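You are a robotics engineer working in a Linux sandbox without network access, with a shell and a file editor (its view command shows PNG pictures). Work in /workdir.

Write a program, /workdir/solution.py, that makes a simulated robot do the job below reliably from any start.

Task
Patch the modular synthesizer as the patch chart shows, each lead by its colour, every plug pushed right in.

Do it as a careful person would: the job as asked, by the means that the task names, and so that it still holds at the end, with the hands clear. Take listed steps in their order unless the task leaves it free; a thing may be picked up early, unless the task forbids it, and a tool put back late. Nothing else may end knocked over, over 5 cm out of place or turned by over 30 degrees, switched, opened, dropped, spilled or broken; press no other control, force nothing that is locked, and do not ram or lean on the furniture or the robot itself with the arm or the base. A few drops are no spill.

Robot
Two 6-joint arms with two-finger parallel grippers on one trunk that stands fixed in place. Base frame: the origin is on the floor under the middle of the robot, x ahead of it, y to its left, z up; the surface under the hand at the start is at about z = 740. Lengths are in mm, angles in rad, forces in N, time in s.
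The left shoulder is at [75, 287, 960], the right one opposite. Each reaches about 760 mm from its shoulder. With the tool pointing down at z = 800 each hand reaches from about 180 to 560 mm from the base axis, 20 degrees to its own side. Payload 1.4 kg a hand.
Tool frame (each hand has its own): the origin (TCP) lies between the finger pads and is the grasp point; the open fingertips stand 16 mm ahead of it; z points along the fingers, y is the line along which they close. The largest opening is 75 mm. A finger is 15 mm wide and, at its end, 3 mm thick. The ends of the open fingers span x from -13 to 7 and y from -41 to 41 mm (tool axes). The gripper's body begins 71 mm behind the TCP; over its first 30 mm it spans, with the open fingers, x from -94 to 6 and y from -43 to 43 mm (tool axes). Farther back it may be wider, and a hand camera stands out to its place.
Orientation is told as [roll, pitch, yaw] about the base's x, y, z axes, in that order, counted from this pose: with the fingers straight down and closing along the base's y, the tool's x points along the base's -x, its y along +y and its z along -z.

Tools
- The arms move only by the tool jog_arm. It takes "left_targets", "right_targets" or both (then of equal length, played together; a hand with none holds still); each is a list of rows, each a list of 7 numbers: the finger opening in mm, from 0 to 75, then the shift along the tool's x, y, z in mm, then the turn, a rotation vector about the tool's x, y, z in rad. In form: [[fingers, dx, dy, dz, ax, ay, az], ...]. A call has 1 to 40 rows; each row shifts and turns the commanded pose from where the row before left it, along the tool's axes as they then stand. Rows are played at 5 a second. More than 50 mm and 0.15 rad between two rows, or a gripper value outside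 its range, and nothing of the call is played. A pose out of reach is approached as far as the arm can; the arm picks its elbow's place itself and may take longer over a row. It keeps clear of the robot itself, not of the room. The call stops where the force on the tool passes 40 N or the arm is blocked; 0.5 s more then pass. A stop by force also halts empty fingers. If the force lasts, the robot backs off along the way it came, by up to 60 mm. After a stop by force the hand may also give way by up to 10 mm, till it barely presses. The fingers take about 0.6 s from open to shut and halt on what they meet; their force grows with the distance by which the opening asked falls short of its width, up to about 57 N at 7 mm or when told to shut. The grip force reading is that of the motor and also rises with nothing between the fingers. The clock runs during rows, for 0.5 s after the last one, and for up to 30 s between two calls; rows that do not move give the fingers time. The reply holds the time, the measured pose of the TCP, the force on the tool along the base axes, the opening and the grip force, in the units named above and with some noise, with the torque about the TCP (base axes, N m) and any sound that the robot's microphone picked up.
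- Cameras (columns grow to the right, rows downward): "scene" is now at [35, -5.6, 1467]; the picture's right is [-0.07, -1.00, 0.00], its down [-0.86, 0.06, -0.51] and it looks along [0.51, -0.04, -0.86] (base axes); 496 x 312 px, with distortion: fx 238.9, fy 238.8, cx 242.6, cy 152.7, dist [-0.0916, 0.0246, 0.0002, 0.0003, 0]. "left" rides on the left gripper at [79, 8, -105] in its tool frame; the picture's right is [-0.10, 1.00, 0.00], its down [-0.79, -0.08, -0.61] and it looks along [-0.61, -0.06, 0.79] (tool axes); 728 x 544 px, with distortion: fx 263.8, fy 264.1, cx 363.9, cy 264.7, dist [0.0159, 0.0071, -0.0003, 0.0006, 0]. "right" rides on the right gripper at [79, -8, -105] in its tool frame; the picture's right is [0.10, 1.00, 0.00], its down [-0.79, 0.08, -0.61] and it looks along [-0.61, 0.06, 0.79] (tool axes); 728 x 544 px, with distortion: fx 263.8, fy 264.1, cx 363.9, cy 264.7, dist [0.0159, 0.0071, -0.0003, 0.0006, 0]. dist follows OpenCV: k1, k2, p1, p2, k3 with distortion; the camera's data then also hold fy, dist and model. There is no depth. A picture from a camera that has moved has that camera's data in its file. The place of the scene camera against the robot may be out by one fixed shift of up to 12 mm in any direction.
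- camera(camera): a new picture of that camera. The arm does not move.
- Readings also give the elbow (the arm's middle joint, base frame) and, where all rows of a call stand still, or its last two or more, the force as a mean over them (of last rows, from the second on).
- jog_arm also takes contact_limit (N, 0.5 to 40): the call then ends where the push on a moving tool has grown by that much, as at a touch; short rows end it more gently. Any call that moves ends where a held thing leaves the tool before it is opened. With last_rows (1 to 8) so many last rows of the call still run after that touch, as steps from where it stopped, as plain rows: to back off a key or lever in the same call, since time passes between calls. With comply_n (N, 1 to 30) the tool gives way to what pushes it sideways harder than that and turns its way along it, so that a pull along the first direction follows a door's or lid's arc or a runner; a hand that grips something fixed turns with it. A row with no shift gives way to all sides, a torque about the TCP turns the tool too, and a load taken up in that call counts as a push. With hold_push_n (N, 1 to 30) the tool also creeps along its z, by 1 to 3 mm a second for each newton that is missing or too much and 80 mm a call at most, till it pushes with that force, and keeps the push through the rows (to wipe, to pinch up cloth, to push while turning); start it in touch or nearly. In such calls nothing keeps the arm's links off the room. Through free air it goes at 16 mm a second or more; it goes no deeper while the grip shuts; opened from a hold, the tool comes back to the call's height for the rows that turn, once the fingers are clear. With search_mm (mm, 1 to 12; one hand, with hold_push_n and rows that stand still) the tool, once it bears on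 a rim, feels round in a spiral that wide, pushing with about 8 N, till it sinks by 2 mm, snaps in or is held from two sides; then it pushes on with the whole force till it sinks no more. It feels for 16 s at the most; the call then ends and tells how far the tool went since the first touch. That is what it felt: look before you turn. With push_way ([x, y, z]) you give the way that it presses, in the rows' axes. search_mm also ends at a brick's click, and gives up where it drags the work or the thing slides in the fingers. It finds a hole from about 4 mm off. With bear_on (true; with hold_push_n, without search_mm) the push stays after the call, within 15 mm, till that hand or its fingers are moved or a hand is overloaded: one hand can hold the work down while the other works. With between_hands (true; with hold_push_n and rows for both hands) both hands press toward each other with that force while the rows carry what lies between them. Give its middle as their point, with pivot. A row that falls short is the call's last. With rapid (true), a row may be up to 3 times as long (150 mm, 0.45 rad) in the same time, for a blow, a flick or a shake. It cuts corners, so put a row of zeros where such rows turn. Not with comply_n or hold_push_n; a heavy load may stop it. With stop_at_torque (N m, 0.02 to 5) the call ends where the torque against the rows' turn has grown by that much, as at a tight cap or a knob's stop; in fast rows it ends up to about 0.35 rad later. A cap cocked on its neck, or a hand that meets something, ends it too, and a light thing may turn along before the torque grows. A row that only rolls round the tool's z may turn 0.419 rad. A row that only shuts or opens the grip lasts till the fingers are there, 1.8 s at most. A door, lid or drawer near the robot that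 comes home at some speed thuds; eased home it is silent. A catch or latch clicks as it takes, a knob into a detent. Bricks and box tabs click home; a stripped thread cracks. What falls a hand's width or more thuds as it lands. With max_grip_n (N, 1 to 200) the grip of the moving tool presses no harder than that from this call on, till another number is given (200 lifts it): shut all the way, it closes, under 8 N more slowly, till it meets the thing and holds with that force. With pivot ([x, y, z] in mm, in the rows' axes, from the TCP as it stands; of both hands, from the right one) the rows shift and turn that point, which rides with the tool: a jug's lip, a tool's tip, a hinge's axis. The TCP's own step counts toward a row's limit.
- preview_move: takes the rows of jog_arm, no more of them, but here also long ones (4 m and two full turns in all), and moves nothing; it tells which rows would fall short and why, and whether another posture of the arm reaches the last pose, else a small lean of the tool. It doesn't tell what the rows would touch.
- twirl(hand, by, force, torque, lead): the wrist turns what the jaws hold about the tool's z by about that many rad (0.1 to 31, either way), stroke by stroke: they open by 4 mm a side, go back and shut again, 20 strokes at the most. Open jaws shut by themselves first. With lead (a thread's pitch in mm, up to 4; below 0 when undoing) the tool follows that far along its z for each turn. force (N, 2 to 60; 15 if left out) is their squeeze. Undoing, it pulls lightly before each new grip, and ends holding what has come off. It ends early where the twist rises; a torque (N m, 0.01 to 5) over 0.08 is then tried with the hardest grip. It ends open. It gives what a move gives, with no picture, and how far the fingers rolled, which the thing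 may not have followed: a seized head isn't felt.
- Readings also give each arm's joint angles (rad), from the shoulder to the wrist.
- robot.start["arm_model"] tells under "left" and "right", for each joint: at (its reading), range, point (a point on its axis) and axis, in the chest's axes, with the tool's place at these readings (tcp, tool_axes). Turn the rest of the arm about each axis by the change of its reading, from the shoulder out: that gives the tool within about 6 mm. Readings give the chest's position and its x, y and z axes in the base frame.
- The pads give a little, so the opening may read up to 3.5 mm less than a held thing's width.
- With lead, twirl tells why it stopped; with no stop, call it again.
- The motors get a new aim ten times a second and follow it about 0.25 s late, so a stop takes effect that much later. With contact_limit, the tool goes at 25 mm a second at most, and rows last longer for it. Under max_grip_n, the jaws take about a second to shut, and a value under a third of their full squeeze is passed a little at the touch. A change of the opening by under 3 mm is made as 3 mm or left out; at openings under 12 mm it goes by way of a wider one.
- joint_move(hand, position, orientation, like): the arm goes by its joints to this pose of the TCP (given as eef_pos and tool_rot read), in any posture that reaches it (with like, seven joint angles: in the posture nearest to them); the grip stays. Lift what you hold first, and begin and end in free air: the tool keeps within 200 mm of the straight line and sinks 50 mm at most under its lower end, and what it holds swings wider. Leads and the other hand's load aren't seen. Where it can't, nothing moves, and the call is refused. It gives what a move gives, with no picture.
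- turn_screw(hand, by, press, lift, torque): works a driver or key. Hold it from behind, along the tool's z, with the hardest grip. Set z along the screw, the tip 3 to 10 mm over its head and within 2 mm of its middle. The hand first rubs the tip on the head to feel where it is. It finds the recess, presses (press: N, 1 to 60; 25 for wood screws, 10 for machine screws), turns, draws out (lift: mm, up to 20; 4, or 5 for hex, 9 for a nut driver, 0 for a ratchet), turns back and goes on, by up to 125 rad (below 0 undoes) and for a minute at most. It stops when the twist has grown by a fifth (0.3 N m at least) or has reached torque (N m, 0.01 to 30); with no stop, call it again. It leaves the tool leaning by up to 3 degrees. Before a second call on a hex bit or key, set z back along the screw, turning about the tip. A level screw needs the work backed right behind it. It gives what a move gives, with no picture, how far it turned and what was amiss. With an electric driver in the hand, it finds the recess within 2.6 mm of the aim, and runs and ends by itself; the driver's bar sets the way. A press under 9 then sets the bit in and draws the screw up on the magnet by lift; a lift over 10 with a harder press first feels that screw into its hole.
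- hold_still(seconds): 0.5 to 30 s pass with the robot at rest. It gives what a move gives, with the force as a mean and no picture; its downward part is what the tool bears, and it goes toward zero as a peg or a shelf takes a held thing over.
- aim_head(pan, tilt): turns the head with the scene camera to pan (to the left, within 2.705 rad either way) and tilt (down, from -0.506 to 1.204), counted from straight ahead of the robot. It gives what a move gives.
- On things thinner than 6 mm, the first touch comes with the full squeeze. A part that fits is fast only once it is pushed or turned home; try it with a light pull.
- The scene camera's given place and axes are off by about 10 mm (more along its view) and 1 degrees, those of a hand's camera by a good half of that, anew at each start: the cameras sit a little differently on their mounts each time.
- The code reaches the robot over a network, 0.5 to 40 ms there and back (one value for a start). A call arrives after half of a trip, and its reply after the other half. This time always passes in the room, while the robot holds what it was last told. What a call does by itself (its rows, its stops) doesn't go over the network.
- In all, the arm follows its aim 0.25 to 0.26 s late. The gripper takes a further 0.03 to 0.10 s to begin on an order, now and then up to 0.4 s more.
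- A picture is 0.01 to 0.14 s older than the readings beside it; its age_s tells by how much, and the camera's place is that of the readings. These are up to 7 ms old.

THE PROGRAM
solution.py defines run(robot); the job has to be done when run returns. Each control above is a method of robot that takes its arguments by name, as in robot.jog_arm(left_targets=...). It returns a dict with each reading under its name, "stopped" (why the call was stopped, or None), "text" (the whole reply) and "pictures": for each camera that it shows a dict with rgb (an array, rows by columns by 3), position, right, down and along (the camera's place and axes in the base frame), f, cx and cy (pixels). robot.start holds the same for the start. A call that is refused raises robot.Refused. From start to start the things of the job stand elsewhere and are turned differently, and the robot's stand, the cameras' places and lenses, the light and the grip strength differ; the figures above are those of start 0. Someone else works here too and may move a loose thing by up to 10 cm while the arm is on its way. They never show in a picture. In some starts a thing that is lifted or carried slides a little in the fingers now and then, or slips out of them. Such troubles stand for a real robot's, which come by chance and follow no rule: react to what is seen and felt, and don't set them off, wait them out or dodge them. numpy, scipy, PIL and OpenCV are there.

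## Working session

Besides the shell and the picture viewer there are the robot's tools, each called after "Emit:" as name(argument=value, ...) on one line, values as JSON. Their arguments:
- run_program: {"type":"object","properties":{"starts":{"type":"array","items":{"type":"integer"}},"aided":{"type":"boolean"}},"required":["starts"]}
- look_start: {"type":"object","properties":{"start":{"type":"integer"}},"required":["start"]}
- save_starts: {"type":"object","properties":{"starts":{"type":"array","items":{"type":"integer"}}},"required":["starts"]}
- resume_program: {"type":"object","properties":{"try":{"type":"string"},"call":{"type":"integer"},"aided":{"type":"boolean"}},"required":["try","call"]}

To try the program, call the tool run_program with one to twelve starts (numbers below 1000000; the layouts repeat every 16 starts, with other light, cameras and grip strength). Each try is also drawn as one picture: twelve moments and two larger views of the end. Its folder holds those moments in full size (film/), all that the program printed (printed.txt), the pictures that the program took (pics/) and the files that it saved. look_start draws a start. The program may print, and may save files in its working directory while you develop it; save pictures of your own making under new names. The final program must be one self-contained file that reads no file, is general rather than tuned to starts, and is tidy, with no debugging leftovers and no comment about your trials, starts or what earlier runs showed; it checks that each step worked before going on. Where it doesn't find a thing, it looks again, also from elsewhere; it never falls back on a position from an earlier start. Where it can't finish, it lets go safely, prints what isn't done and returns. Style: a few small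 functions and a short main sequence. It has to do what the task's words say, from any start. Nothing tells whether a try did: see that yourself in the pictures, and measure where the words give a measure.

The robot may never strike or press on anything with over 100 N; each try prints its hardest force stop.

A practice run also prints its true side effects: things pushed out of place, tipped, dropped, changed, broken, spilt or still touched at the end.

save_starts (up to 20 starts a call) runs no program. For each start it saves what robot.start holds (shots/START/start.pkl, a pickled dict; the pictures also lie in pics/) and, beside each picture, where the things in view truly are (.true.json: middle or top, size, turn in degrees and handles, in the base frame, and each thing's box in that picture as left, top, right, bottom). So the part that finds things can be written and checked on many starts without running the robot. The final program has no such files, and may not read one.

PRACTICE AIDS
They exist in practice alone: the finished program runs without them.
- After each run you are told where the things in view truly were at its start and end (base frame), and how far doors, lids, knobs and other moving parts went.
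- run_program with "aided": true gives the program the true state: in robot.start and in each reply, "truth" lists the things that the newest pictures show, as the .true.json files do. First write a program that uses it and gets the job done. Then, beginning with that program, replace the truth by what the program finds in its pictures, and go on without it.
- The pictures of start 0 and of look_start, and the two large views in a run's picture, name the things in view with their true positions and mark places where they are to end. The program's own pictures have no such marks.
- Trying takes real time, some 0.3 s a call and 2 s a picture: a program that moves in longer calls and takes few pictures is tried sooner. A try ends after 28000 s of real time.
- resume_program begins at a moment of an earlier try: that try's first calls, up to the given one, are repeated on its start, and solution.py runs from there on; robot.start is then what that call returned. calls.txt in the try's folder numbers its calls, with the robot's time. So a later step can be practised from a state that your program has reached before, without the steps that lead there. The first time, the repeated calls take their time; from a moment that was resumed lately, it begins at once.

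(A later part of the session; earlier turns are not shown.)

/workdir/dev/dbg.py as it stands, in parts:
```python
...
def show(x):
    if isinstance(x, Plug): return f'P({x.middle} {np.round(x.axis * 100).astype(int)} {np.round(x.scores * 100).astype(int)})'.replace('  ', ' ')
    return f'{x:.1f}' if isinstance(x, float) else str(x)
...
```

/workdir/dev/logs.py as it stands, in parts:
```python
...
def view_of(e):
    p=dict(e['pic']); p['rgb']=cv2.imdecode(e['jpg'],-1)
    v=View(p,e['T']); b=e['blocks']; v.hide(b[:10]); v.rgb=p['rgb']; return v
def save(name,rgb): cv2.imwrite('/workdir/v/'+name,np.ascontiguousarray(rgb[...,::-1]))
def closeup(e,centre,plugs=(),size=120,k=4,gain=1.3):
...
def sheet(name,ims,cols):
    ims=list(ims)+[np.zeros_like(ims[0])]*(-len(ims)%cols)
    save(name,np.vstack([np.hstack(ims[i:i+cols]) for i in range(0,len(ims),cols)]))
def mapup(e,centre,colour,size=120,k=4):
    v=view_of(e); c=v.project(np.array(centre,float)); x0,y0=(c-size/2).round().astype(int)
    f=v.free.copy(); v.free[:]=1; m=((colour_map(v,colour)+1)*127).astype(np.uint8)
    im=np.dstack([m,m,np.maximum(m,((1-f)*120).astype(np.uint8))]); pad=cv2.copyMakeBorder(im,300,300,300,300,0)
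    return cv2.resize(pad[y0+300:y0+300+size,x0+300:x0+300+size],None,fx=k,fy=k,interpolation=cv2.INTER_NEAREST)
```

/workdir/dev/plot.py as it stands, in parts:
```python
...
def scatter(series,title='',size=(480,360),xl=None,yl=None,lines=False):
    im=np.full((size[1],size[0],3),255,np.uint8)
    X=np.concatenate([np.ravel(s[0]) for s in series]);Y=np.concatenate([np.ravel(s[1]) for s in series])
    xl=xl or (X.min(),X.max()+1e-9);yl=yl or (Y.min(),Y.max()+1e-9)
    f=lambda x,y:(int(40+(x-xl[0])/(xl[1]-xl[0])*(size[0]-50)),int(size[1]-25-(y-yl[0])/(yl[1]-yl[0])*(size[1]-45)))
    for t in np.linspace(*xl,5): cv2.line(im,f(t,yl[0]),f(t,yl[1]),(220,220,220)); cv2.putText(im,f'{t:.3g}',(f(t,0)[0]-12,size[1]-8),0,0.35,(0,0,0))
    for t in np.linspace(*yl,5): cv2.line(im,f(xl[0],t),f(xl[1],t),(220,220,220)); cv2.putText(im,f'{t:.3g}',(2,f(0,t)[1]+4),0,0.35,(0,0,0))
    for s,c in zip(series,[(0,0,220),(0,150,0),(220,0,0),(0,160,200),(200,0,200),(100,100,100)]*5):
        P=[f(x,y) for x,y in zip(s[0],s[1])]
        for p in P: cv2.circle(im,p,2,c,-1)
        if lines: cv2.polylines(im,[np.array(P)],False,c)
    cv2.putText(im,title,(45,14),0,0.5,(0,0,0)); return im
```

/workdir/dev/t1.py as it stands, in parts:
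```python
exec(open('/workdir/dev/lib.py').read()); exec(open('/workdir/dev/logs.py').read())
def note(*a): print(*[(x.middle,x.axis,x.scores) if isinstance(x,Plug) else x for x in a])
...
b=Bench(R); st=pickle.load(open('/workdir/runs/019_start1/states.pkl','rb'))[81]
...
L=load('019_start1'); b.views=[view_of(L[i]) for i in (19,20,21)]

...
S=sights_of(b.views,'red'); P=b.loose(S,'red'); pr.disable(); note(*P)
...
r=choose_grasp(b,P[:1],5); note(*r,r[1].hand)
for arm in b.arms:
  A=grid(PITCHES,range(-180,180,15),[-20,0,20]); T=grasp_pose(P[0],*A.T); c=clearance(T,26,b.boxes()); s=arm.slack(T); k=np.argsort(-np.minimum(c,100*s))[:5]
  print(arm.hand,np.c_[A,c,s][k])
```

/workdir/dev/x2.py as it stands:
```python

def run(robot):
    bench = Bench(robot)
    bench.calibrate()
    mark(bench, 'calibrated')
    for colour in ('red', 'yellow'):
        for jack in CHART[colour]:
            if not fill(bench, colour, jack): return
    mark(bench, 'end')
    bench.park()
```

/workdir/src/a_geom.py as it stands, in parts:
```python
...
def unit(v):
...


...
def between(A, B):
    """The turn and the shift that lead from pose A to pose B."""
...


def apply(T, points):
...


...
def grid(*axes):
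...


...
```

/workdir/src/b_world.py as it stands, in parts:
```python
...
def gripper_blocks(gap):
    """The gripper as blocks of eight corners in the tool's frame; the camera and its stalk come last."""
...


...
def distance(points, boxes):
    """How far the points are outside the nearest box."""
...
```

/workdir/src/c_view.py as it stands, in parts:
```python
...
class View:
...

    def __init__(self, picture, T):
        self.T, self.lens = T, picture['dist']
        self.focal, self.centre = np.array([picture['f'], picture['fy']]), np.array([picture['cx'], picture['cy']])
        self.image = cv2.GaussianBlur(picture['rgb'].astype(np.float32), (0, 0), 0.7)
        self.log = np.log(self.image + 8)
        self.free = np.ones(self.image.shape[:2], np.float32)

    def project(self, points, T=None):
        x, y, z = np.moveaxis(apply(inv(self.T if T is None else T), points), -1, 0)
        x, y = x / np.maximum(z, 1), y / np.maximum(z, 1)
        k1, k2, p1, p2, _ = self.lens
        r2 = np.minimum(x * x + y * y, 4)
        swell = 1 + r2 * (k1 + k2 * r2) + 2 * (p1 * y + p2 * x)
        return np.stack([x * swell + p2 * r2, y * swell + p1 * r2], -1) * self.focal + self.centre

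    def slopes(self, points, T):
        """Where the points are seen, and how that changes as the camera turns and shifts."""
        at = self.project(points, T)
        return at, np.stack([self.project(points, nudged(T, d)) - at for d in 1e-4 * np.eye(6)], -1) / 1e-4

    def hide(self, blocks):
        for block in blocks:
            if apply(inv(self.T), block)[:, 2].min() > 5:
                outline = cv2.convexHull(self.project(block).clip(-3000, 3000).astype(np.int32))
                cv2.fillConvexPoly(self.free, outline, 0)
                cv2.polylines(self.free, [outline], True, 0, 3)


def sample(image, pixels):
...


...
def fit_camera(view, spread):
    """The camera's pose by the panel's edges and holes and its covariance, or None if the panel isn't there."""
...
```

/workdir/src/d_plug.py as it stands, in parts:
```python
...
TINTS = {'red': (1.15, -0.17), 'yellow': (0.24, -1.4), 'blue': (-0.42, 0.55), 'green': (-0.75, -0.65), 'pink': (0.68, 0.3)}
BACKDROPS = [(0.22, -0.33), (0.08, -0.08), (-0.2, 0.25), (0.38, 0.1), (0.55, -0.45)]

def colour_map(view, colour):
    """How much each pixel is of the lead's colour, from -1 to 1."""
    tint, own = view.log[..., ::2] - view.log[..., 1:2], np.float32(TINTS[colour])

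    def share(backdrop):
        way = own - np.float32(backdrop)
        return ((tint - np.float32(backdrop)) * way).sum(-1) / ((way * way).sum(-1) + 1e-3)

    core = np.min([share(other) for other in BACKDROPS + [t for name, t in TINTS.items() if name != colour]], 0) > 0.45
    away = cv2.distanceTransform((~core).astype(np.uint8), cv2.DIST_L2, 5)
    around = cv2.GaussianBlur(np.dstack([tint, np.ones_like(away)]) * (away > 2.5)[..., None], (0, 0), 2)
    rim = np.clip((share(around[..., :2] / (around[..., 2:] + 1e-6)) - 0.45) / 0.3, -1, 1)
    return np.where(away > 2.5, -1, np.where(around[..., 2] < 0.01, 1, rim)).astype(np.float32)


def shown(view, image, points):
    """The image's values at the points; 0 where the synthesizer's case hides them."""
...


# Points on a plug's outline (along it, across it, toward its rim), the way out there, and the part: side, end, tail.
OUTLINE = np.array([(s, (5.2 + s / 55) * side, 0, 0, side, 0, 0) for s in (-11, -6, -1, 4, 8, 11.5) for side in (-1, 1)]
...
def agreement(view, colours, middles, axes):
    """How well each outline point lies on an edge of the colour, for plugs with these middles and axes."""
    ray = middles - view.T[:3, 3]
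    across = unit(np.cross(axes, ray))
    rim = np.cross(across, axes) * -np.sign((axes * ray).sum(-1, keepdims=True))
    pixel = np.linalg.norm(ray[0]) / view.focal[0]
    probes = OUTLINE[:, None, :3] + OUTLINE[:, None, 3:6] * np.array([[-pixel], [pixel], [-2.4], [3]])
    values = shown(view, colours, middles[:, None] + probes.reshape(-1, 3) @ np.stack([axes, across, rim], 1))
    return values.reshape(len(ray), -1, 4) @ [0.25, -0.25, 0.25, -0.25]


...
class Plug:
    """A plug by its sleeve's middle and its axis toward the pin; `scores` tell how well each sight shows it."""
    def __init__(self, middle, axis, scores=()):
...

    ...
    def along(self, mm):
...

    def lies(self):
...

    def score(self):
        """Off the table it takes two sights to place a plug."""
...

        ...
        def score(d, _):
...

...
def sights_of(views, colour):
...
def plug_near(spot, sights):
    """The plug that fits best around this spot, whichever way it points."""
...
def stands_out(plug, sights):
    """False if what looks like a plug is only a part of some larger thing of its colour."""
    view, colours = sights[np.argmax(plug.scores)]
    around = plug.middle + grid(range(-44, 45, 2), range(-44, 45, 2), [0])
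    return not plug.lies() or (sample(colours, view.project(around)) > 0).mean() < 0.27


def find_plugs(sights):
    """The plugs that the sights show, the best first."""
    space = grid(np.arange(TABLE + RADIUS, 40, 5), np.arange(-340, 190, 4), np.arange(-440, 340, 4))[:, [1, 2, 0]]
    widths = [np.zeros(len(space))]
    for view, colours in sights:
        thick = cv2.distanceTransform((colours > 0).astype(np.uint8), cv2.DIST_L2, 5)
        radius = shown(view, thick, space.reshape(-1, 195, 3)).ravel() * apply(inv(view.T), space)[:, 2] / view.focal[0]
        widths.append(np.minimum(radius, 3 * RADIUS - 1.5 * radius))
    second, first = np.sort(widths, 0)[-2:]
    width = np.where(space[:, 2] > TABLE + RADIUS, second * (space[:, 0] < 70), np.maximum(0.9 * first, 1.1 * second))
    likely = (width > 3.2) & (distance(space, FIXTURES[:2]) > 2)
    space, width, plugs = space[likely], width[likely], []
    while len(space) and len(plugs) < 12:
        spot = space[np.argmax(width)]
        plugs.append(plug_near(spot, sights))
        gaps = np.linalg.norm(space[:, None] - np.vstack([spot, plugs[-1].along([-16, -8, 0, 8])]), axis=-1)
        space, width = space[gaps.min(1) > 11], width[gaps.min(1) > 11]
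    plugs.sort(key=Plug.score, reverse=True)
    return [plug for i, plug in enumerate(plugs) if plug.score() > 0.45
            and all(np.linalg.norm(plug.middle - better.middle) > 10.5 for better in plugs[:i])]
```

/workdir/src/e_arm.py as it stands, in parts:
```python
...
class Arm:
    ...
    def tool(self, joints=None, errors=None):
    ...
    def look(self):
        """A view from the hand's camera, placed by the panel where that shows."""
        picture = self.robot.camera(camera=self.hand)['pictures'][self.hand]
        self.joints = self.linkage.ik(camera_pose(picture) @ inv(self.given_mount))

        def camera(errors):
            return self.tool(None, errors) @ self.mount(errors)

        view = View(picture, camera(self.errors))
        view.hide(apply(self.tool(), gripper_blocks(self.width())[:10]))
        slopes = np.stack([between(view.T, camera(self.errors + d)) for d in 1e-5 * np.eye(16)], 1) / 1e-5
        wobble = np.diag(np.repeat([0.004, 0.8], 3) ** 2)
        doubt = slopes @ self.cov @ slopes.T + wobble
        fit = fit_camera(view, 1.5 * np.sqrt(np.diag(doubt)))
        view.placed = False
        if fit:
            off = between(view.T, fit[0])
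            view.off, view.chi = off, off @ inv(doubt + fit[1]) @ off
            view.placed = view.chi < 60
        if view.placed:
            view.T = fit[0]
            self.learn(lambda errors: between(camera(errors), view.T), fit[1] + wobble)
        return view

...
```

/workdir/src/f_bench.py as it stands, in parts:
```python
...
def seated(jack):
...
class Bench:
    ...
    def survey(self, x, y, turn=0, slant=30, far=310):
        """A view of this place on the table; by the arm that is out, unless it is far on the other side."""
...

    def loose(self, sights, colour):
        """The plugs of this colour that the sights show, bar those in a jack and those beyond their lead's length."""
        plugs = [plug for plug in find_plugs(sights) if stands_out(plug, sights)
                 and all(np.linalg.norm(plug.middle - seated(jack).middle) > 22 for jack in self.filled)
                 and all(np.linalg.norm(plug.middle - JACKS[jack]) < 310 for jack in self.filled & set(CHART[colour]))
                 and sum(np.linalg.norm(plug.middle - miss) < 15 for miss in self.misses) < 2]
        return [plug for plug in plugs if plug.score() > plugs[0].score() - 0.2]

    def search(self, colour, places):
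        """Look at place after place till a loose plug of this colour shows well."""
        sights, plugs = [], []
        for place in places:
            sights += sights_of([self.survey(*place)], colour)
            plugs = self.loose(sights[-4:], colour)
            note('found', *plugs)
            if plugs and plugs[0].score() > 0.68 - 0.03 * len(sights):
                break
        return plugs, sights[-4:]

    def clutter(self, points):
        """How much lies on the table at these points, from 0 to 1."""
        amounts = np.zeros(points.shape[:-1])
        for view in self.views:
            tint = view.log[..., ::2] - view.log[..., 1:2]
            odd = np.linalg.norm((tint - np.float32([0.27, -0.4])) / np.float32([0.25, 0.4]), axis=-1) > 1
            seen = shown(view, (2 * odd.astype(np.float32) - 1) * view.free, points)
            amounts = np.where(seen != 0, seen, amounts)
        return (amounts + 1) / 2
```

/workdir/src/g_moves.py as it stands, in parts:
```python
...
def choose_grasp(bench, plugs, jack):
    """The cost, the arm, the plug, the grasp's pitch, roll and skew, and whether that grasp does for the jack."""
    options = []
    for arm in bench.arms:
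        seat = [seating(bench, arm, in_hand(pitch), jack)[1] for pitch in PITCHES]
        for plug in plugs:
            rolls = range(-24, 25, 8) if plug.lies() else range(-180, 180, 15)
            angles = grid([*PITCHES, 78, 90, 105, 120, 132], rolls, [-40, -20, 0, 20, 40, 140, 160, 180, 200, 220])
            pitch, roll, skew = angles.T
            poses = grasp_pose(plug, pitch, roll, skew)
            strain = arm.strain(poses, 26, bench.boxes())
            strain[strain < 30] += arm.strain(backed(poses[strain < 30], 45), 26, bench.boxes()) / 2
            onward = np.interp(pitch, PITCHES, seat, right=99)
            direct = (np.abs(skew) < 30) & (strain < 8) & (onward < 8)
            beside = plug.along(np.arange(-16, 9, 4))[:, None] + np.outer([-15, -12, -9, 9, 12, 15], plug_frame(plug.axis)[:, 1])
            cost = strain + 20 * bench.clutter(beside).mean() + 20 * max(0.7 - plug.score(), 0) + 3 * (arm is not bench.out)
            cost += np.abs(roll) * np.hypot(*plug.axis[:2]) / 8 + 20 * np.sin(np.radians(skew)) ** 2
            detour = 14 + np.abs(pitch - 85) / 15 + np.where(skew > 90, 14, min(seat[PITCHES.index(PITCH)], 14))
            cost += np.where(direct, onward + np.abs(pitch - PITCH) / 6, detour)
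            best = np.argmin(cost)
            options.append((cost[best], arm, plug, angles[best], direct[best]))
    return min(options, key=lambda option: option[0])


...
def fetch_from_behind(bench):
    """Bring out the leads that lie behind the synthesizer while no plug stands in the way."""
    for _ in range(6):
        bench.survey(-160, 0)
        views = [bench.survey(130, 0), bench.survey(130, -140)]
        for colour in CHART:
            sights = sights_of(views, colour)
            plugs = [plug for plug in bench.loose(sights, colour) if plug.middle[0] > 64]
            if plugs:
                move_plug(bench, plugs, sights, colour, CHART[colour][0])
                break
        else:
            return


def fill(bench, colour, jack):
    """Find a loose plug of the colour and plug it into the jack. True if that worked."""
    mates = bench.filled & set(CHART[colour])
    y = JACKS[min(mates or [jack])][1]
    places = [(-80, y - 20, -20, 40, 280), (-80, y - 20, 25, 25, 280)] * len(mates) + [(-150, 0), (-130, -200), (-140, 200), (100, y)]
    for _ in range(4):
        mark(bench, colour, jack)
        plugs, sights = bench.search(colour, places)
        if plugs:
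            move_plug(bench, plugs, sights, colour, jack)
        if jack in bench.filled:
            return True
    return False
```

```bash
cd /workdir && python3 - <<'EOF'
s=open('/workdir/src/c_view.py').read()
old=s[s.index('    def __init__(self, picture, T):'):s.index('    def slopes(self, points, T):')]
new='''    def __init__(self, picture, T):
        self.T, self.K = T, np.array([[picture['f'], 0, picture['cx']], [0, picture['fy'], picture['cy']], [0, 0, 1]])
        source = cv2.initUndistortRectifyMap(self.K, np.array(picture['dist']), None, self.K, picture['rgb'].shape[1::-1], cv2.CV_32F)
        smooth = cv2.GaussianBlur(picture['rgb'].astype(np.float32), (0, 0), 0.6)
        self.image = cv2.remap(smooth, *source, cv2.INTER_LINEAR, borderMode=cv2.BORDER_REPLICATE)
        self.log = np.log(self.image + 8)
        self.tint = self.log[..., ::2] - self.log[..., 1:2]
        self.free = cv2.remap(np.ones_like(source[0]), *source, cv2.INTER_NEAREST)

    def project(self, points, T=None):
        P = (self.K @ inv(self.T if T is None else T)[:3]).astype(points.dtype)
        u, v, w = P[:, :3] @ points.reshape(-1, 3).T + P[:, 3:]
        return np.stack([u, v] / np.maximum(w, 1), -1).reshape(points.shape[:-1] + (2,))

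'''
s=s.replace(old,new)
s=s.replace('''    def hide(self, blocks):
        for block in blocks:
            if apply(inv(self.T), block)[:, 2].min() > 5:
                outline = cv2.convexHull(self.project(block).clip(-3000, 3000).astype(np.int32))
                cv2.fillConvexPoly(self.free, outline, 0)
                cv2.polylines(self.free, [outline], True, 0, 3)
''','''    def cover(self, blocks):
        """A mask that is 0 where these convex sets of points show."""
        mask = np.ones_like(self.free)
        for block in blocks:
            block = block[apply(inv(self.T), block)[:, 2] > 5]
            if len(block):
                cv2.fillConvexPoly(mask, cv2.convexHull(self.project(block).clip(-9000, 9000).round().astype(np.int32)), 0)
        return mask

    def layers(self, image):
        """The image for points above the panel, and for those below it, which the synthesizer's case may hide."""
        return np.dstack([image, image * self.cover([grid(np.linspace(-66, 66, 12), np.linspace(-215, 215, 40), [0])])])

    def read(self, layers, points):
        values = sample(layers, self.project(points))
        return np.where(points[..., 2] < -2, values[..., 1], values[..., 0])
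''')
open('/workdir/src/c_view.py','w').write(s)

s=open('/workdir/src/e_arm.py').read()
s=s.replace("        view.hide(apply(self.tool(), gripper_blocks(self.width())[:10]))\n","        view.free *= cv2.erode(view.cover(apply(self.tool(), gripper_blocks(self.width())[:10])), None)\n")
open('/workdir/src/e_arm.py','w').write(s)

s=open('/workdir/src/d_plug.py').read()
old=s[s.index('def colour_map'):s.index('# Points on a plug')]
new='''def colour_map(view, colour):
    """How much each pixel is of the lead's colour, from -1 to 1."""
    red, blue = cv2.split(view.tint)

    def share(back_red, back_blue):
        way = TINTS[colour][0] - back_red, TINTS[colour][1] - back_blue
        return ((red - back_red) * way[0] + (blue - back_blue) * way[1]) / (way[0] ** 2 + way[1] ** 2 + 1e-3)

    core = np.all([share(*other) > 0.45 for other in BACKDROPS + [t for name, t in TINTS.items() if name != colour]], 0)
    away = cv2.distanceTransform((~core).astype(np.uint8), cv2.DIST_L2, 5)
    weight, *around = (cv2.GaussianBlur(np.float32(away > 2.5) * part, (0, 0), 2) for part in (1, red, blue))
    rim = np.clip((share(*(around / (weight + 1e-6))) - 0.45) / 0.3, -1, 1)
    return view.layers(np.where(away > 2.5, -1, np.where(weight < 0.01, 1, rim)).astype(np.float32))


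'''
s=s.replace(old,new)
s=s.replace("view.focal[0]","view.K[0, 0]")
s=s.replace("values = shown(view, colours, middles[:, None] + probes.reshape(-1, 3) @ np.stack([axes, across, rim], 1))",
 "values = view.read(colours, np.float32(middles)[:, None] + np.float32(probes.reshape(-1, 3)) @ np.float32(np.stack([axes, across, rim], 1)))")
s=s.replace("(sample(colours, view.project(around)) > 0)","(view.read(colours, around[None]) > 0)")
old=s[s.index('def find_plugs'):]
new='''def find_plugs(sights, allowed):
    """The plugs that the sights show in places that are `allowed`, the best first."""
    space = np.float32(grid(np.arange(TABLE + RADIUS, 40, 5), np.arange(-340, 190, 4), np.arange(-440, 340, 4))[:, [1, 2, 0]])
    widths = [np.zeros(len(space))]
    for view, colours in sights:
        thick = view.layers(cv2.distanceTransform(np.uint8(colours[..., 0] > 0), cv2.DIST_L2, 5))
        radius = view.read(thick, space.reshape(-1, 195, 3)).ravel() * ((space - view.T[:3, 3]) @ view.T[:3, 2]) / view.K[0, 0]
        widths.append(np.minimum(radius, 3 * RADIUS - 1.5 * radius))
    second, first = np.sort(widths, 0)[-2:]
    width = np.where(space[:, 2] > TABLE + RADIUS, second * (space[:, 0] < 70), np.maximum(0.9 * first, 1.1 * second))
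    space, width, plugs = space[width > 3.2], width[width > 3.2], []
    left = (distance(space, FIXTURES[:2]) > 2) & allowed(space)
    while left.any() and len(plugs) < 10:
        spot = space[np.argmax(width * left)]
        plugs.append(plug_near(spot, sights))
        left &= np.linalg.norm(space[:, None] - np.vstack([spot, plugs[-1].along([-16, -8, 0, 8])]), axis=-1).min(1) > 11
    plugs.sort(key=Plug.score, reverse=True)
    return [plug for i, plug in enumerate(plugs) if plug.score() > 0.45 and allowed(plug.middle) and stands_out(plug, sights)
            and all(np.linalg.norm(plug.middle - better.middle) > 10.5 for better in plugs[:i])]
'''
s=s.replace(old,new)
open('/workdir/src/d_plug.py','w').write(s)

s=open('/workdir/src/f_bench.py').read()
old=s[s.index('        plugs = [plug for plug in find_plugs(sights) if'):s.index('    def search(')]
new='''        def allowed(points):
            def away(places):
                return np.linalg.norm(points[..., None, :] - np.reshape(places, (-1, 3)), axis=-1)
            return ((away([seated(jack).middle for jack in self.filled]) > 20).all(-1) & ((away(self.misses) < 15).sum(-1) < 2)
                    & (away([JACKS[jack] for jack in self.filled & set(CHART[colour])]) < 310).all(-1) & (points[..., 0] > beyond))

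        plugs = find_plugs(sights, allowed)
        return [plug for plug in plugs if plug.score() > plugs[0].score() - 0.2]

'''
s=s.replace(old,new).replace("def loose(self, sights, colour):","def loose(self, sights, colour, beyond=-np.inf):")
old=s[s.index('            tint = view.log'):s.index('            amounts = np.where')]
new='''            odd = np.linalg.norm((view.tint - np.float32([0.27, -0.4])) / np.float32([0.25, 0.4]), axis=-1) > 1
            seen = view.read(view.layers((2 * np.float32(odd) - 1) * view.free), points)
'''
s=s.replace(old,new)
open('/workdir/src/f_bench.py','w').write(s)

s=open('/workdir/src/g_moves.py').read()
s=s.replace("plugs = [plug for plug in bench.loose(sights, colour) if plug.middle[0] > 64]","plugs = bench.loose(sights, colour, 66)")
s=s.replace("(strain < 8) & (onward < 8)","(strain < 10.5) & (onward < 8)")
s=s.replace("20 * bench.clutter(beside).mean() +","20 * plug.lies() * bench.clutter(beside).mean() +")
open('/workdir/src/g_moves.py','w').write(s)
s=open('/workdir/dev/logs.py').read()
s=s.replace("v.hide(b[:10]); v.rgb=p['rgb']","v.free*=cv2.erode(v.cover(b[:10]),None); v.rgb=v.image.clip(0,255).astype(np.uint8)")
s=s.replace("((colour_map(v,colour)+1)*127)","((colour_map(v,colour)[...,0]+1)*127)")
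open('/workdir/dev/logs.py','w').write(s)
s=open('/workdir/dev/t1.py').read()
s=s[:s.index('for arm in b.arms:\n  A=')]+'''
for p in P:
  v,c=S[np.argmax(p.scores)]; print((v.read(c,(p.middle + grid(range(-44, 45, 2), range(-44, 45, 2), [0]))[None])>0).mean())
sheet('a.png',[closeup(L[21],P[-1].middle,P[-1:],100,4),mapup(L[21],P[-1].middle,'red',100,4)],2)
for i in (12,13,16,18):
  v=view_of(L[i]); t=time.time(); f=fit_camera(v,np.repeat([.01,2],3)); print(between(v.T,f[0])*np.repeat([57,1],3),v.fit,time.time()-t)
'''
open('/workdir/dev/t1.py','w').write(s)
EOF
python3 dev/t1.py | cut -c1-150
```

```text
(array([-79.86, 146.28, -26.9 ]), array([-0.55,  0.18, -0.82]), array([0.63, 0.8 , 0.84])) (array([ 43.9 , 316.87, -44.45]), array([-0.52, -0.85, -0. 
         194686 function calls (194684 primitive calls) in 2.834 seconds

   Ordered by: cumulative time
   List reduced from 199 to 14 due to restriction <14>

   ncalls  tottime  percall  cumtime  percall filename:lineno(function)
        1    0.002    0.002    2.565    2.565 /workdir/src/f_bench.py:70(loose)
        1    0.100    0.100    2.564    2.564 /workdir/src/d_plug.py:110(find_plugs)
       10    0.005    0.001    1.843    0.184 /workdir/src/d_plug.py:93(plug_near)
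      190    0.005    0.000    1.612    0.008 {built-in method builtins.sum}
      630    0.477    0.001    1.596    0.003 /workdir/src/d_plug.py:31(agreement)
       20    0.002    0.000    1.515    0.076 /workdir/src/d_plug.py:67(refit)
       20    0.037    0.002    1.468    0.073 /workdir/src/c_view.py:113(climb)
      180    0.016    0.000    1.325    0.007 /workdir/src/d_plug.py:76(score)
      720    0.005    0.000    1.287    0.002 /workdir/src/d_plug.py:80(<genexpr>)
      634    0.105    0.000    0.992    0.002 /workdir/src/c_view.py:45(read)
      640    0.374    0.001    0.497    0.001 /workdir/src/c_view.py:22(project)
      634    0.009    0.000    0.390    0.001 /workdir/src/c_view.py:50(sample)
      634    0.364    0.001    0.364    0.001 {remap}
       40    0.001    0.000    0.320    0.008 /workdir/src/d_plug.py:98(<genexpr>)


10.702086515114102 <__main__.Arm object at 0x7feaca731810> (array([-79.86, 146.28, -26.9 ]), array([-0.55,  0.18, -0.82]), array([0.63, 0.8 , 0.84])) 
0.12197530864197531
0.06864197530864198
[-0.01 -0.07  0.02 -0.15 -0.01 -0.4 ] (np.int64(144), np.int64(144), 7) 0.07053899765014648
[-0.08 -0.08 -0.03 -0.46  0.33  0.12] (np.int64(55), np.int64(55), 5) 0.07100987434387207
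[-0.11 -0.1  -0.13  0.05  0.45 -0.24] (np.int64(46), np.int64(55), 3) 0.06977128982543945
[-0.07 -0.05  0.02  0.35  0.03 -0.06] (np.int64(65), np.int64(83), 0) 0.07124614715576172
```

View /workdir/v/a.png

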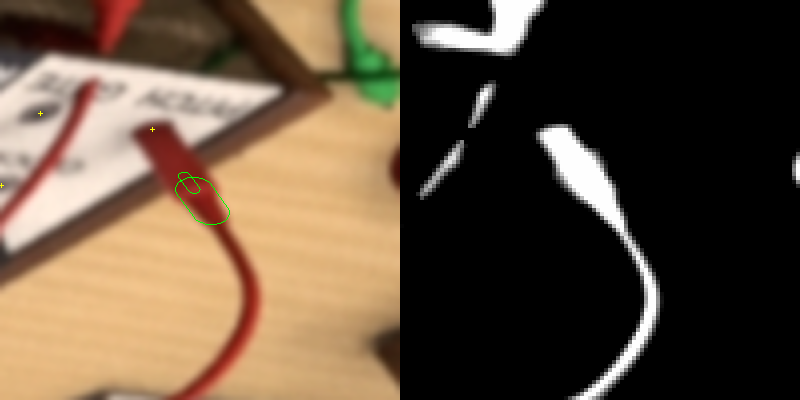

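```bash
cd /workdir && python3 - <<'EOF'
s=open('/workdir/src/d_plug.py').read()
old=s[s.index('    plugs.sort(key=Plug.score'):]
new='''    plugs.sort(key=lambda plug: np.maximum(plug.scores, 0).sum(), reverse=True)
    plugs = [plug for i, plug in enumerate(plugs) if plug.score() > 0.45 and allowed(plug.middle) and stands_out(plug, sights)
             and not any(in_line(plug, better, sights) for better in plugs[:i])]
    return sorted(plugs, key=Plug.score, reverse=True)
'''
s=s.replace(old,new)
s=s.replace('''def find_plugs(sights, allowed):''','''def in_line(plug, other, sights):
    """True if the sight that shows the plug best shows the other one at the same spot."""
    best = np.argmax(plug.scores)
    eye = sights[best][0].T[:3, 3]
    return other.scores[best] > 0.4 and np.linalg.norm(np.cross(unit(plug.middle - eye), other.along([-8, 0, 8]) - eye), axis=1).min() < 8


def find_plugs(sights, allowed):''')
open('/workdir/src/d_plug.py','w').write(s)
s=open('/workdir/src/f_bench.py').read()
old=s[s.index('        def allowed(points):'):s.index('        return [plug for plug in plugs if plug.score() > plugs[0]')]
new='''        mates = JACKS[list(self.filled & set(CHART[colour]))]

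        def allowed(points):
            misses, reach = (np.linalg.norm(points[..., None, :] - np.reshape(to, (-1, 3)), axis=-1) for to in (self.misses, mates))
            return ((misses < 15).sum(-1) < 2) & (reach < 310).all(-1) & (points[..., 0] > beyond)

        standing = [mate + grid((-6, 6), (-6, 6), (-1, 40)) for mate in mates]
        plugs = find_plugs([(view, colours * view.cover(standing)[..., None]) for view, colours in sights], allowed)
'''
s=s.replace(old,new)
old=s[s.index('    def search('):s.index('    def clutter(')]
new='''    def search(self, colour, places, least=1):
        """Look at place after place, at `least` so many, till a loose plug of this colour shows well."""
        sights, plugs = [], []
        for place in places:
            sights += sights_of([self.survey(*place)], colour)
            plugs = self.loose(sights[-4:], colour) if len(sights) >= least else []
            note('found', *plugs)
            if plugs and plugs[0].score() > 0.68 - 0.03 * len(sights):
                break
        return plugs, sights[-4:]

'''
s=s.replace(old,new)
open('/workdir/src/f_bench.py','w').write(s)
s=open('/workdir/src/g_moves.py').read()
s=s.replace("bench.search(colour, places)","bench.search(colour, places, 1 + len(mates))")
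open('/workdir/src/g_moves.py','w').write(s)
EOF
python3 dev/t1.py | grep -v '^ ' | cut -c1-150 | head -8; dev/build.sh dev/x2.py dev/dbg.py
```

```text
(array([-79.86, 146.28, -26.9 ]), array([-0.55,  0.18, -0.82]), array([0.63, 0.8 , 0.84]))




10.702086515114102 <__main__.Arm object at 0x7f8367d49810> (array([-79.86, 146.28, -26.9 ]), array([-0.55,  0.18, -0.82]), array([0.63, 0.8 , 0.84])) 
0.12197530864197531
[-0.01 -0.07  0.02 -0.15 -0.01 -0.4 ] (np.int64(144), np.int64(144), 7) 0.07870006561279297
```

Emit:
run_program(starts=[1,0,2,8,9,11], aided=true)

```text
start 1: the program ran to its end; ended at 420 s after 181 calls; force stops 0; side effects: none; picture: runs/023_start1/film.png
truly, at the start (base frame, mm): red patch lead middle [388.0, -167.0, 743.0]; red plug middle [406.0, -262.0, 745.0], turned 178.0 degrees; red plug middle [364.0, -261.0, 745.0], turned 178.0 degrees; yellow patch lead middle [347.0, -24.0, 743.0]; yellow plug middle [348.0, 73.0, 745.0], turned -14.0 degrees; yellow plug middle [389.0, 63.0, 745.0], turned -14.0 degrees; blue patch lead middle [624.0, -79.0, 743.0]; blue plug middle [678.0, -160.0, 745.0], turned -158.0 degrees; blue plug middle [639.0, -175.0, 745.0], turned -158.0 degrees; green patch lead middle [443.0, 138.0, 765.0]; green plug middle [487.0, 208.0, 745.0], turned -32.0 degrees; green plug middle [522.0, 185.0, 745.0], turned -32.0 degrees; pink patch lead middle [288.0, -70.0, 743.0]; pink plug middle [312.0, -164.0, 745.0], turned -177.0 degrees; pink plug middle [270.0, -165.0, 745.0], turned -178.0 degrees; speed knob middle [308.0, 465.0, 748.0], turned -40.0 degrees
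truly, at the end (base frame, mm): red patch lead middle [426.0, 75.0, 790.0]; red plug middle [380.0, -28.0, 756.0], turned 117.0 degrees; red plug middle [337.0, 106.0, 748.0], turned 94.0 degrees; yellow patch lead middle [346.0, -22.0, 743.0]; yellow plug middle [326.0, 77.0, 745.0], turned 2.0 degrees; yellow plug middle [389.0, 66.0, 745.0], turned -13.0 degrees; blue patch lead middle [624.0, -79.0, 743.0]; blue plug middle [678.0, -160.0, 745.0], turned -158.0 degrees; green patch lead middle [447.0, 129.0, 757.0]; green plug middle [499.0, 200.0, 746.0], turned -29.0 degrees; pink patch lead middle [287.0, -70.0, 743.0]; pink plug middle [312.0, -164.0, 746.0], turned -177.0 degrees; pink plug middle [270.0, -165.0, 745.0], turned -178.0 degrees; roller cap middle [310.0, 296.0, 746.0], turned -90.0 degrees; reel nut middle [375.0, 310.0, 748.0], turned -90.0 degrees; roller cap middle [310.0, 348.0, 746.0], turned -90.0 degrees
real s 470 cpu 23

start 0: the program ran to its end; ended at 494 s after 207 calls; force stops 0; side effects: none; picture: runs/023_start0/film.png
truly, at the start (base frame, mm): red patch lead middle [386.0, -170.0, 743.0]; red plug middle [430.0, -256.0, 745.0], turned -166.0 degrees; red plug middle [389.0, -267.0, 745.0], turned -166.0 degrees; yellow patch lead middle [354.0, 64.0, 745.0]; yellow plug middle [288.0, 134.0, 746.0], turned 31.0 degrees; yellow plug middle [325.0, 157.0, 745.0], turned 30.0 degrees; blue patch lead middle [688.0, 13.0, 743.0]; blue plug middle [700.0, -84.0, 745.0], turned 175.0 degrees; blue plug middle [658.0, -80.0, 745.0], turned 175.0 degrees; green patch lead middle [353.0, 40.0, 744.0]; green plug middle [379.0, 137.0, 746.0], turned -26.0 degrees; green plug middle [409.0, 115.0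, 746.0], turned -23.0 degrees; pink patch lead middle [312.0, 35.0, 745.0]; pink plug middle [326.0, -61.0, 746.0], turned 179.0 degrees; pink plug middle [293.0, -59.0, 745.0], turned -178.0 degrees; modular synthesizer middle [536.0, -40.0, 770.0], turned -91.0 degrees
truly, at the end (base frame, mm): red patch lead middle [525.0, 97.0, 892.0]; red plug middle [531.0, 42.0, 801.0], turned 107.0 degrees; red plug middle [493.0, 142.0, 801.0], turned 134.0 degrees; yellow patch lead middle [501.0, 29.0, 813.0]; blue patch lead middle [688.0, 13.0, 743.0]; blue plug middle [700.0, -84.0, 745.0], turned 175.0 degrees; blue plug middle [658.0, -80.0, 745.0], turned 175.0 degrees; green patch lead middle [492.0, -9.0, 799.0]; green plug middle [443.0, 55.0, 759.0], turned 36.0 degrees; green plug middle [430.0, 38.0, 758.0], turned 59.0 degrees; pink patch lead middle [422.0, -8.0, 770.0]; pink plug middle [359.0, -69.0, 746.0], turned -44.0 degrees; pink plug middle [345.0, -58.0, 748.0], turned -82.0 degrees; speed knob middle [308.0, 515.0, 748.0], turned -40.0 degrees; roller cap middle [310.0, 450.0, 746.0], turned -90.0 degrees; roller cap middle [310.0, 398.0, 746.0], turned -90.0 degrees
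real s 487 cpu 29

start 2: the program ran to its end; ended at 250 s after 90 calls; force stops 0; side effects: none; picture: runs/023_start2/film.png
truly, at the start (base frame, mm): red patch lead middle [440.0, -222.0, 742.0]; red plug middle [503.0, -296.0, 745.0], turned -152.0 degrees; red plug middle [465.0, -315.0, 745.0], turned -152.0 degrees; yellow patch lead middle [321.0, 42.0, 743.0]; yellow plug middle [289.0, 134.0, 745.0], turned 7.0 degrees; yellow plug middle [330.0, 139.0, 745.0], turned 7.0 degrees; blue patch lead middle [694.0, -53.0, 743.0]; blue plug middle [679.0, -151.0, 745.0], turned 152.0 degrees; blue plug middle [642.0, -132.0, 745.0], turned 152.0 degrees; green patch lead middle [384.0, 87.0, 743.0]; green plug middle [362.0, 183.0, 745.0], turned 0.0 degrees; green plug middle [404.0, 183.0, 745.0], turned 0.0 degrees; pink patch lead middle [303.0, -111.0, 743.0]; pink plug middle [345.0, -199.0, 745.0], turned -167.0 degrees; pink plug middle [304.0, -209.0, 745.0], turned -167.0 degrees; speed knob middle [308.0, 465.0, 748.0], turned -40.0 degrees
truly, at the end (base frame, mm): red patch lead middle [422.0, 7.0, 758.0]; red plug middle [452.0, 99.0, 748.0], turned 3.0 degrees; red plug middle [385.0, -37.0, 747.0], turned 48.0 degrees; yellow patch lead middle [317.0, 36.0, 743.0]; yellow plug middle [289.0, 129.0, 746.0], turned 4.0 degrees; yellow plug middle [332.0, 132.0, 746.0], turned 4.0 degrees; blue patch lead middle [694.0, -53.0, 743.0]; blue plug middle [679.0, -151.0, 745.0], turned 152.0 degrees; blue plug middle [642.0, -132.0, 745.0], turned 152.0 degrees; green patch lead middle [384.0, 87.0, 743.0]; green plug middle [362.0, 183.0, 745.0], turned 0.0 degrees; green plug middle [404.0, 183.0, 745.0],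 turned 0.0 degrees; pink patch lead middle [282.0, -77.0, 743.0]; pink plug middle [396.0, -13.0, 746.0], turned -72.0 degrees; pink plug middle [305.0, -204.0, 746.0], turned -156.0 degrees; modular synthesizer middle [533.0, 81.0, 770.0], turned -113.0 degrees
real s 194 cpu 27

start 8: the program ran to its end; ended at 337 s after 147 calls; force stops 0; side effects: none; picture: runs/023_start8/film.png
truly, at the start (base frame, mm): red patch lead middle [402.0, -123.0, 743.0]; red plug middle [424.0, -218.0, 745.0], turned -179.0 degrees; red plug middle [382.0, -218.0, 745.0], turned -179.0 degrees; yellow patch lead middle [276.0, 141.0, 743.0]; yellow plug middle [274.0, 238.0, 745.0], turned -11.0 degrees; yellow plug middle [315.0, 230.0, 745.0], turned -11.0 degrees; blue patch lead middle [665.0, 36.0, 743.0]; blue plug middle [686.0, -59.0, 745.0], turned -180.0 degrees; blue plug middle [644.0, -59.0, 745.0], turned -180.0 degrees; green patch lead middle [294.0, 52.0, 744.0]; green plug middle [270.0, 145.0, 746.0], turned 1.0 degrees; green plug middle [313.0, 149.0, 745.0], turned 1.0 degrees; pink patch lead middle [349.0, -47.0, 743.0]; pink plug middle [351.0, -144.0, 745.0], turned 169.0 degrees; pink plug middle [310.0, -136.0, 745.0], turned 169.0 degrees; roller cap middle [310.0, 346.0, 746.0], turned -90.0 degrees
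truly, at the end (base frame, mm): red patch lead middle [482.0, 215.0, 780.0]; red plug middle [373.0, 259.0, 746.0], turned 42.0 degrees; yellow patch lead middle [276.0, 141.0, 743.0]; yellow plug middle [274.0, 238.0, 745.0], turned -11.0 degrees; yellow plug middle [315.0, 230.0, 745.0], turned -11.0 degrees; blue patch lead middle [665.0, 36.0, 743.0]; blue plug middle [686.0, -59.0, 745.0], turned -180.0 degrees; blue plug middle [644.0, -59.0, 745.0], turned -180.0 degrees; green patch lead middle [294.0, 52.0, 744.0]; green plug middle [270.0, 145.0, 746.0], turned 1.0 degrees; green plug middle [313.0, 149.0, 746.0], turned 1.0 degrees; pink patch lead middle [349.0, -46.0, 743.0]; pink plug middle [351.0, -142.0, 746.0], turned 169.0 degrees; pink plug middle [310.0, -136.0, 746.0], turned 169.0 degrees; reel nut middle [375.0, 360.0, 748.0], turned -90.0 degrees; roller cap middle [310.0, 346.0, 746.0], turned -90.0 degrees
real s 285 cpu 22

start 9: the program ran to its end; ended at 449 s after 169 calls; force stops 0; side effects: none; picture: runs/023_start9/film.png
truly, at the start (base frame, mm): red patch lead middle [389.0, -62.0, 744.0]; red plug middle [431.0, -151.0, 745.0], turned -164.0 degrees; red plug middle [399.0, -156.0, 746.0], turned -163.0 degrees; yellow patch lead middle [350.0, 179.0, 743.0]; yellow plug middle [288.0, 253.0, 745.0], turned 27.0 degrees; yellow plug middle [326.0, 273.0, 745.0], turned 27.0 degrees; blue patch lead middle [695.0, 89.0, 743.0]; blue plug middle [692.0, -8.0, 745.0], turned 166.0 degrees; green patch lead middle [424.0, 190.0, 743.0]; green plug middle [400.0, 284.0, 745.0], turned 2.0 degrees; green plug middle [442.0, 286.0, 745.0], turned 2.0 degrees; pink patch lead middle [388.0, -143.0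, 743.0]; pink plug middle [407.0, -239.0, 745.0], turned 179.0 degrees; pink plug middle [365.0, -238.0, 745.0], turned -180.0 degrees; roller cap middle [310.0, 500.0, 746.0], turned -90.0 degrees; roller cap middle [310.0, 448.0, 746.0], turned -90.0 degrees
truly, at the end (base frame, mm): red patch lead middle [558.0, 197.0, 886.0]; red plug middle [552.0, 136.0, 801.0], turned 148.0 degrees; red plug middle [513.0, 236.0, 801.0], turned 144.0 degrees; yellow patch lead middle [530.0, 148.0, 822.0]; yellow plug middle [514.0, 196.0, 801.0], turned 78.0 degrees; yellow plug middle [553.0, 56.0, 801.0], turned 14.0 degrees; blue patch lead middle [695.0, 89.0, 743.0]; blue plug middle [692.0, -8.0, 745.0], turned 166.0 degrees; green patch lead middle [424.0, 190.0, 743.0]; green plug middle [405.0, 284.0, 746.0], turned 0.0 degrees; green plug middle [441.0, 286.0, 746.0], turned 0.0 degrees; pink patch lead middle [387.0, -145.0, 743.0]; pink plug middle [422.0, -241.0, 746.0], turned -172.0 degrees; pink plug middle [365.0, -239.0, 746.0], turned -178.0 degrees; roller cap middle [310.0, 500.0, 746.0], turned -90.0 degrees; roller cap middle [310.0, 448.0, 746.0], turned -90.0 degrees
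real s 341 cpu 53

start 11: the program ran to its end; ended at 554 s after 239 calls; force stops 0; side effects: none; picture: runs/023_start11/film.png
truly, at the start (base frame, mm): red patch lead middle [376.0, -249.0, 744.0]; red plug middle [454.0, -313.0, 745.0], turned -138.0 degrees; red plug middle [418.0, -331.0, 745.0], turned -140.0 degrees; yellow patch lead middle [312.0, 139.0, 743.0]; yellow plug middle [325.0, 235.0, 745.0], turned -20.0 degrees; yellow plug middle [364.0, 221.0, 745.0], turned -20.0 degrees; blue patch lead middle [636.0, -151.0, 743.0]; blue plug middle [676.0, -240.0, 745.0], turned -168.0 degrees; blue plug middle [635.0, -249.0, 745.0], turned -168.0 degrees; green patch lead middle [412.0, -14.0, 743.0]; green plug middle [364.0, 70.0, 745.0], turned 17.0 degrees; green plug middle [404.0, 83.0, 745.0], turned 17.0 degrees; pink patch lead middle [343.0, -195.0, 744.0]; pink plug middle [321.0, -289.0, 745.0], turned 158.0 degrees; pink plug middle [290.0, -275.0, 745.0], turned 159.0 degrees; roller cap middle [310.0, 296.0, 746.0], turned -90.0 degrees
truly, at the end (base frame, mm): red patch lead middle [407.0, 83.0, 747.0]; red plug middle [319.0, 17.0, 750.0], turned 119.0 degrees; red plug middle [392.0, 51.0, 754.0], turned -105.0 degrees; yellow patch lead middle [312.0, 137.0, 743.0]; yellow plug middle [325.0, 235.0, 746.0], turned -20.0 degrees; yellow plug middle [365.0, 217.0, 746.0], turned -19.0 degrees; blue patch lead middle [636.0, -151.0, 743.0]; blue plug middle [676.0, -240.0, 745.0], turned -168.0 degrees; blue plug middle [635.0, -249.0, 745.0], turned -168.0 degrees; green patch lead middle [378.0, -9.0, 742.0]; green plug middle [301.0, 64.0, 746.0], turned 24.0 degrees; green plug middle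 [411.0, 98.0, 746.0], turned 0.0 degrees; pink patch lead middle [339.0, -94.0, 743.0]; pink plug middle [367.0, -184.0, 746.0], turned -176.0 degrees; pink plug middle [350.0, -188.0, 746.0], turned -161.0 degrees; modular synthesizer middle [516.0, -45.0, 770.0], turned -92.0 degrees
real s 537 cpu 27
```

```bash
cd /workdir && cat > dev/n.sh <<'EOF'
#!/bin/bash
# usage: n.sh run [from_call to_call]
awk -v a=${2:-0} -v b=${3:-99999} '{c=substr($1,2)+0} c>=a && c<=b' /workdir/runs/$1/notes.txt | grep -v 'look#.*[0-9] *$' | grep -v 'found$' | sed 's/  */ /g; s/\[ /[/g; s/ \]/]/g' | cut -c1-${W:-170}
EOF
chmod +x dev/n.sh; dev/n.sh 023_start1 0 120
```

```text
[29 64s] ===== calibrated
[29 64s] ===== red 0
[31 67s] found P([-113.4 -167.1 -44.5] [-1 -100 0] [95])
[31 67s] grasp 5.0 right P([-113.4 -167.1 -44.5] [-1 -100 0] [95]) [68. 0. 20.] True
[33 72s] close P([-113.4 -167.5 -44.5] [-2 -100 0] [28 89])
[36 79s] down P([1.7 -0.2 12.3] [87 34 35] [28 89])
[37 80s] gap 9.9
[41 95s] held P([2.7 0.8 14.3] [93 0 37] [77]) strain 0.0
[46 104s] landed [-6.3 0.1 -1.]
[47 106s] drag [-2.6 -0.3 -0.6]
[48 107s] drag [0.1 0.3 -0.6]
[49 108s] drag [2.4 0.4 -1.4]
[50 109s] drag [2.6 -0.1 -1.6]
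[52 112s] held P([3.2 0.8 14.1] [93 0 37] [77]) strain 0.0
[56 120s] landed [-7.4 -1.4 -1.9]
[57 121s] drag [-3.9 -2.1 -1.4]
[58 122s] drag [-1.5 -1.6 -1.3]
[59 123s] drag [2.6 -1.9 -1.4]
[60 124s] drag [5.5 -2.2 -1.4]
[62 127s] held P([3.4 1. 14.] [93 0 37] [79]) strain 0.0
[67 138s] landed [-7.6 2.1 -1.9]
[68 139s] drag [-4.6 0.7 -1.5]
[69 140s] drag [0.3 2.8 -1.3]
[70 141s] drag [2.6 0.6 -2.]
[71 142s] drag [4.9 4. -1.5]
[73 145s] held P([2.8 -1. 13.5] [93 0 36] [79]) strain 0.0
[77 154s] landed [-10.9 0.2 -1.6]
[78 155s] drag [-5.3 -1. -1.1]
[79 156s] drag [0.1 1.3 -1.3]
[80 157s] drag [2.2 -0.9 -4.2]
[81 161s] push 20 [2.1 -0.9 -9.7]
[82 164s] STOP right ['stops so far: 1', 'stopped in row 12 (right hand): the arm was blocked; the commanded pose is now the measured one'] [75. 76.4 202. -87.9 156.9 4.6
[82 164s] push 27 [-2. 2.3 -11.4]
[83 167s] STOP right ['stops so far: 2', 'stopped in row 11 (right hand): the arm was blocked; the commanded pose is now the measured one'] [75.5 75.2 203.6 -85.5 156.4 5
[83 167s] ['heard: snap']
[83 167s] push 34 [-10.1 6. -16.5]
[86 172s] seated? 0 [-3.8 4.2 1.2] [0.8]
[86 172s] ===== red 0
[88 177s] found P([-139.5 197.2 -44.5] [-48 -86 15] [61])
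[90 180s] found P([-83.7 299.6 -44.4] [22 97 -5] [0 55])
[92 186s] found P([-142.1 189. -32.8] [-61 -76 -24] [38 89 86])
[92 186s] grasp 4.5 left P([-142.1 189. -32.8] [-61 -76 -24] [38 89 86]) [68. 0. 0.] True
[95 201s] close P([-141.8 187.8 -32.4] [-52 -48 -71] [9 27 10 89])
[99 217s] down P([2.1 2.3 11.1] [93 0 37] [9 27 10 89])
[100 218s] gap 0.0
[102 224s] ===== red 0
[107 239s] found P([-40.5 180. 15.7] [-1 1 -100] [67 86]) P([-136. 200.8 -44.5] [-65 -76 0] [0 50])
[107 239s] grasp 0.7 right P([-40.5 180. 15.7] [-1 1 -100] [67 86]) [60. -45. 0.] True
[109 246s] close P([-38.6 182.2 14.2] [-4 0 -100] [14 25 86])
[116 286s] down P([1.1 -0.6 12.3] [87 0 50] [14 25 86])
[117 287s] gap 9.3
[119 294s] ['heard: pop']
```

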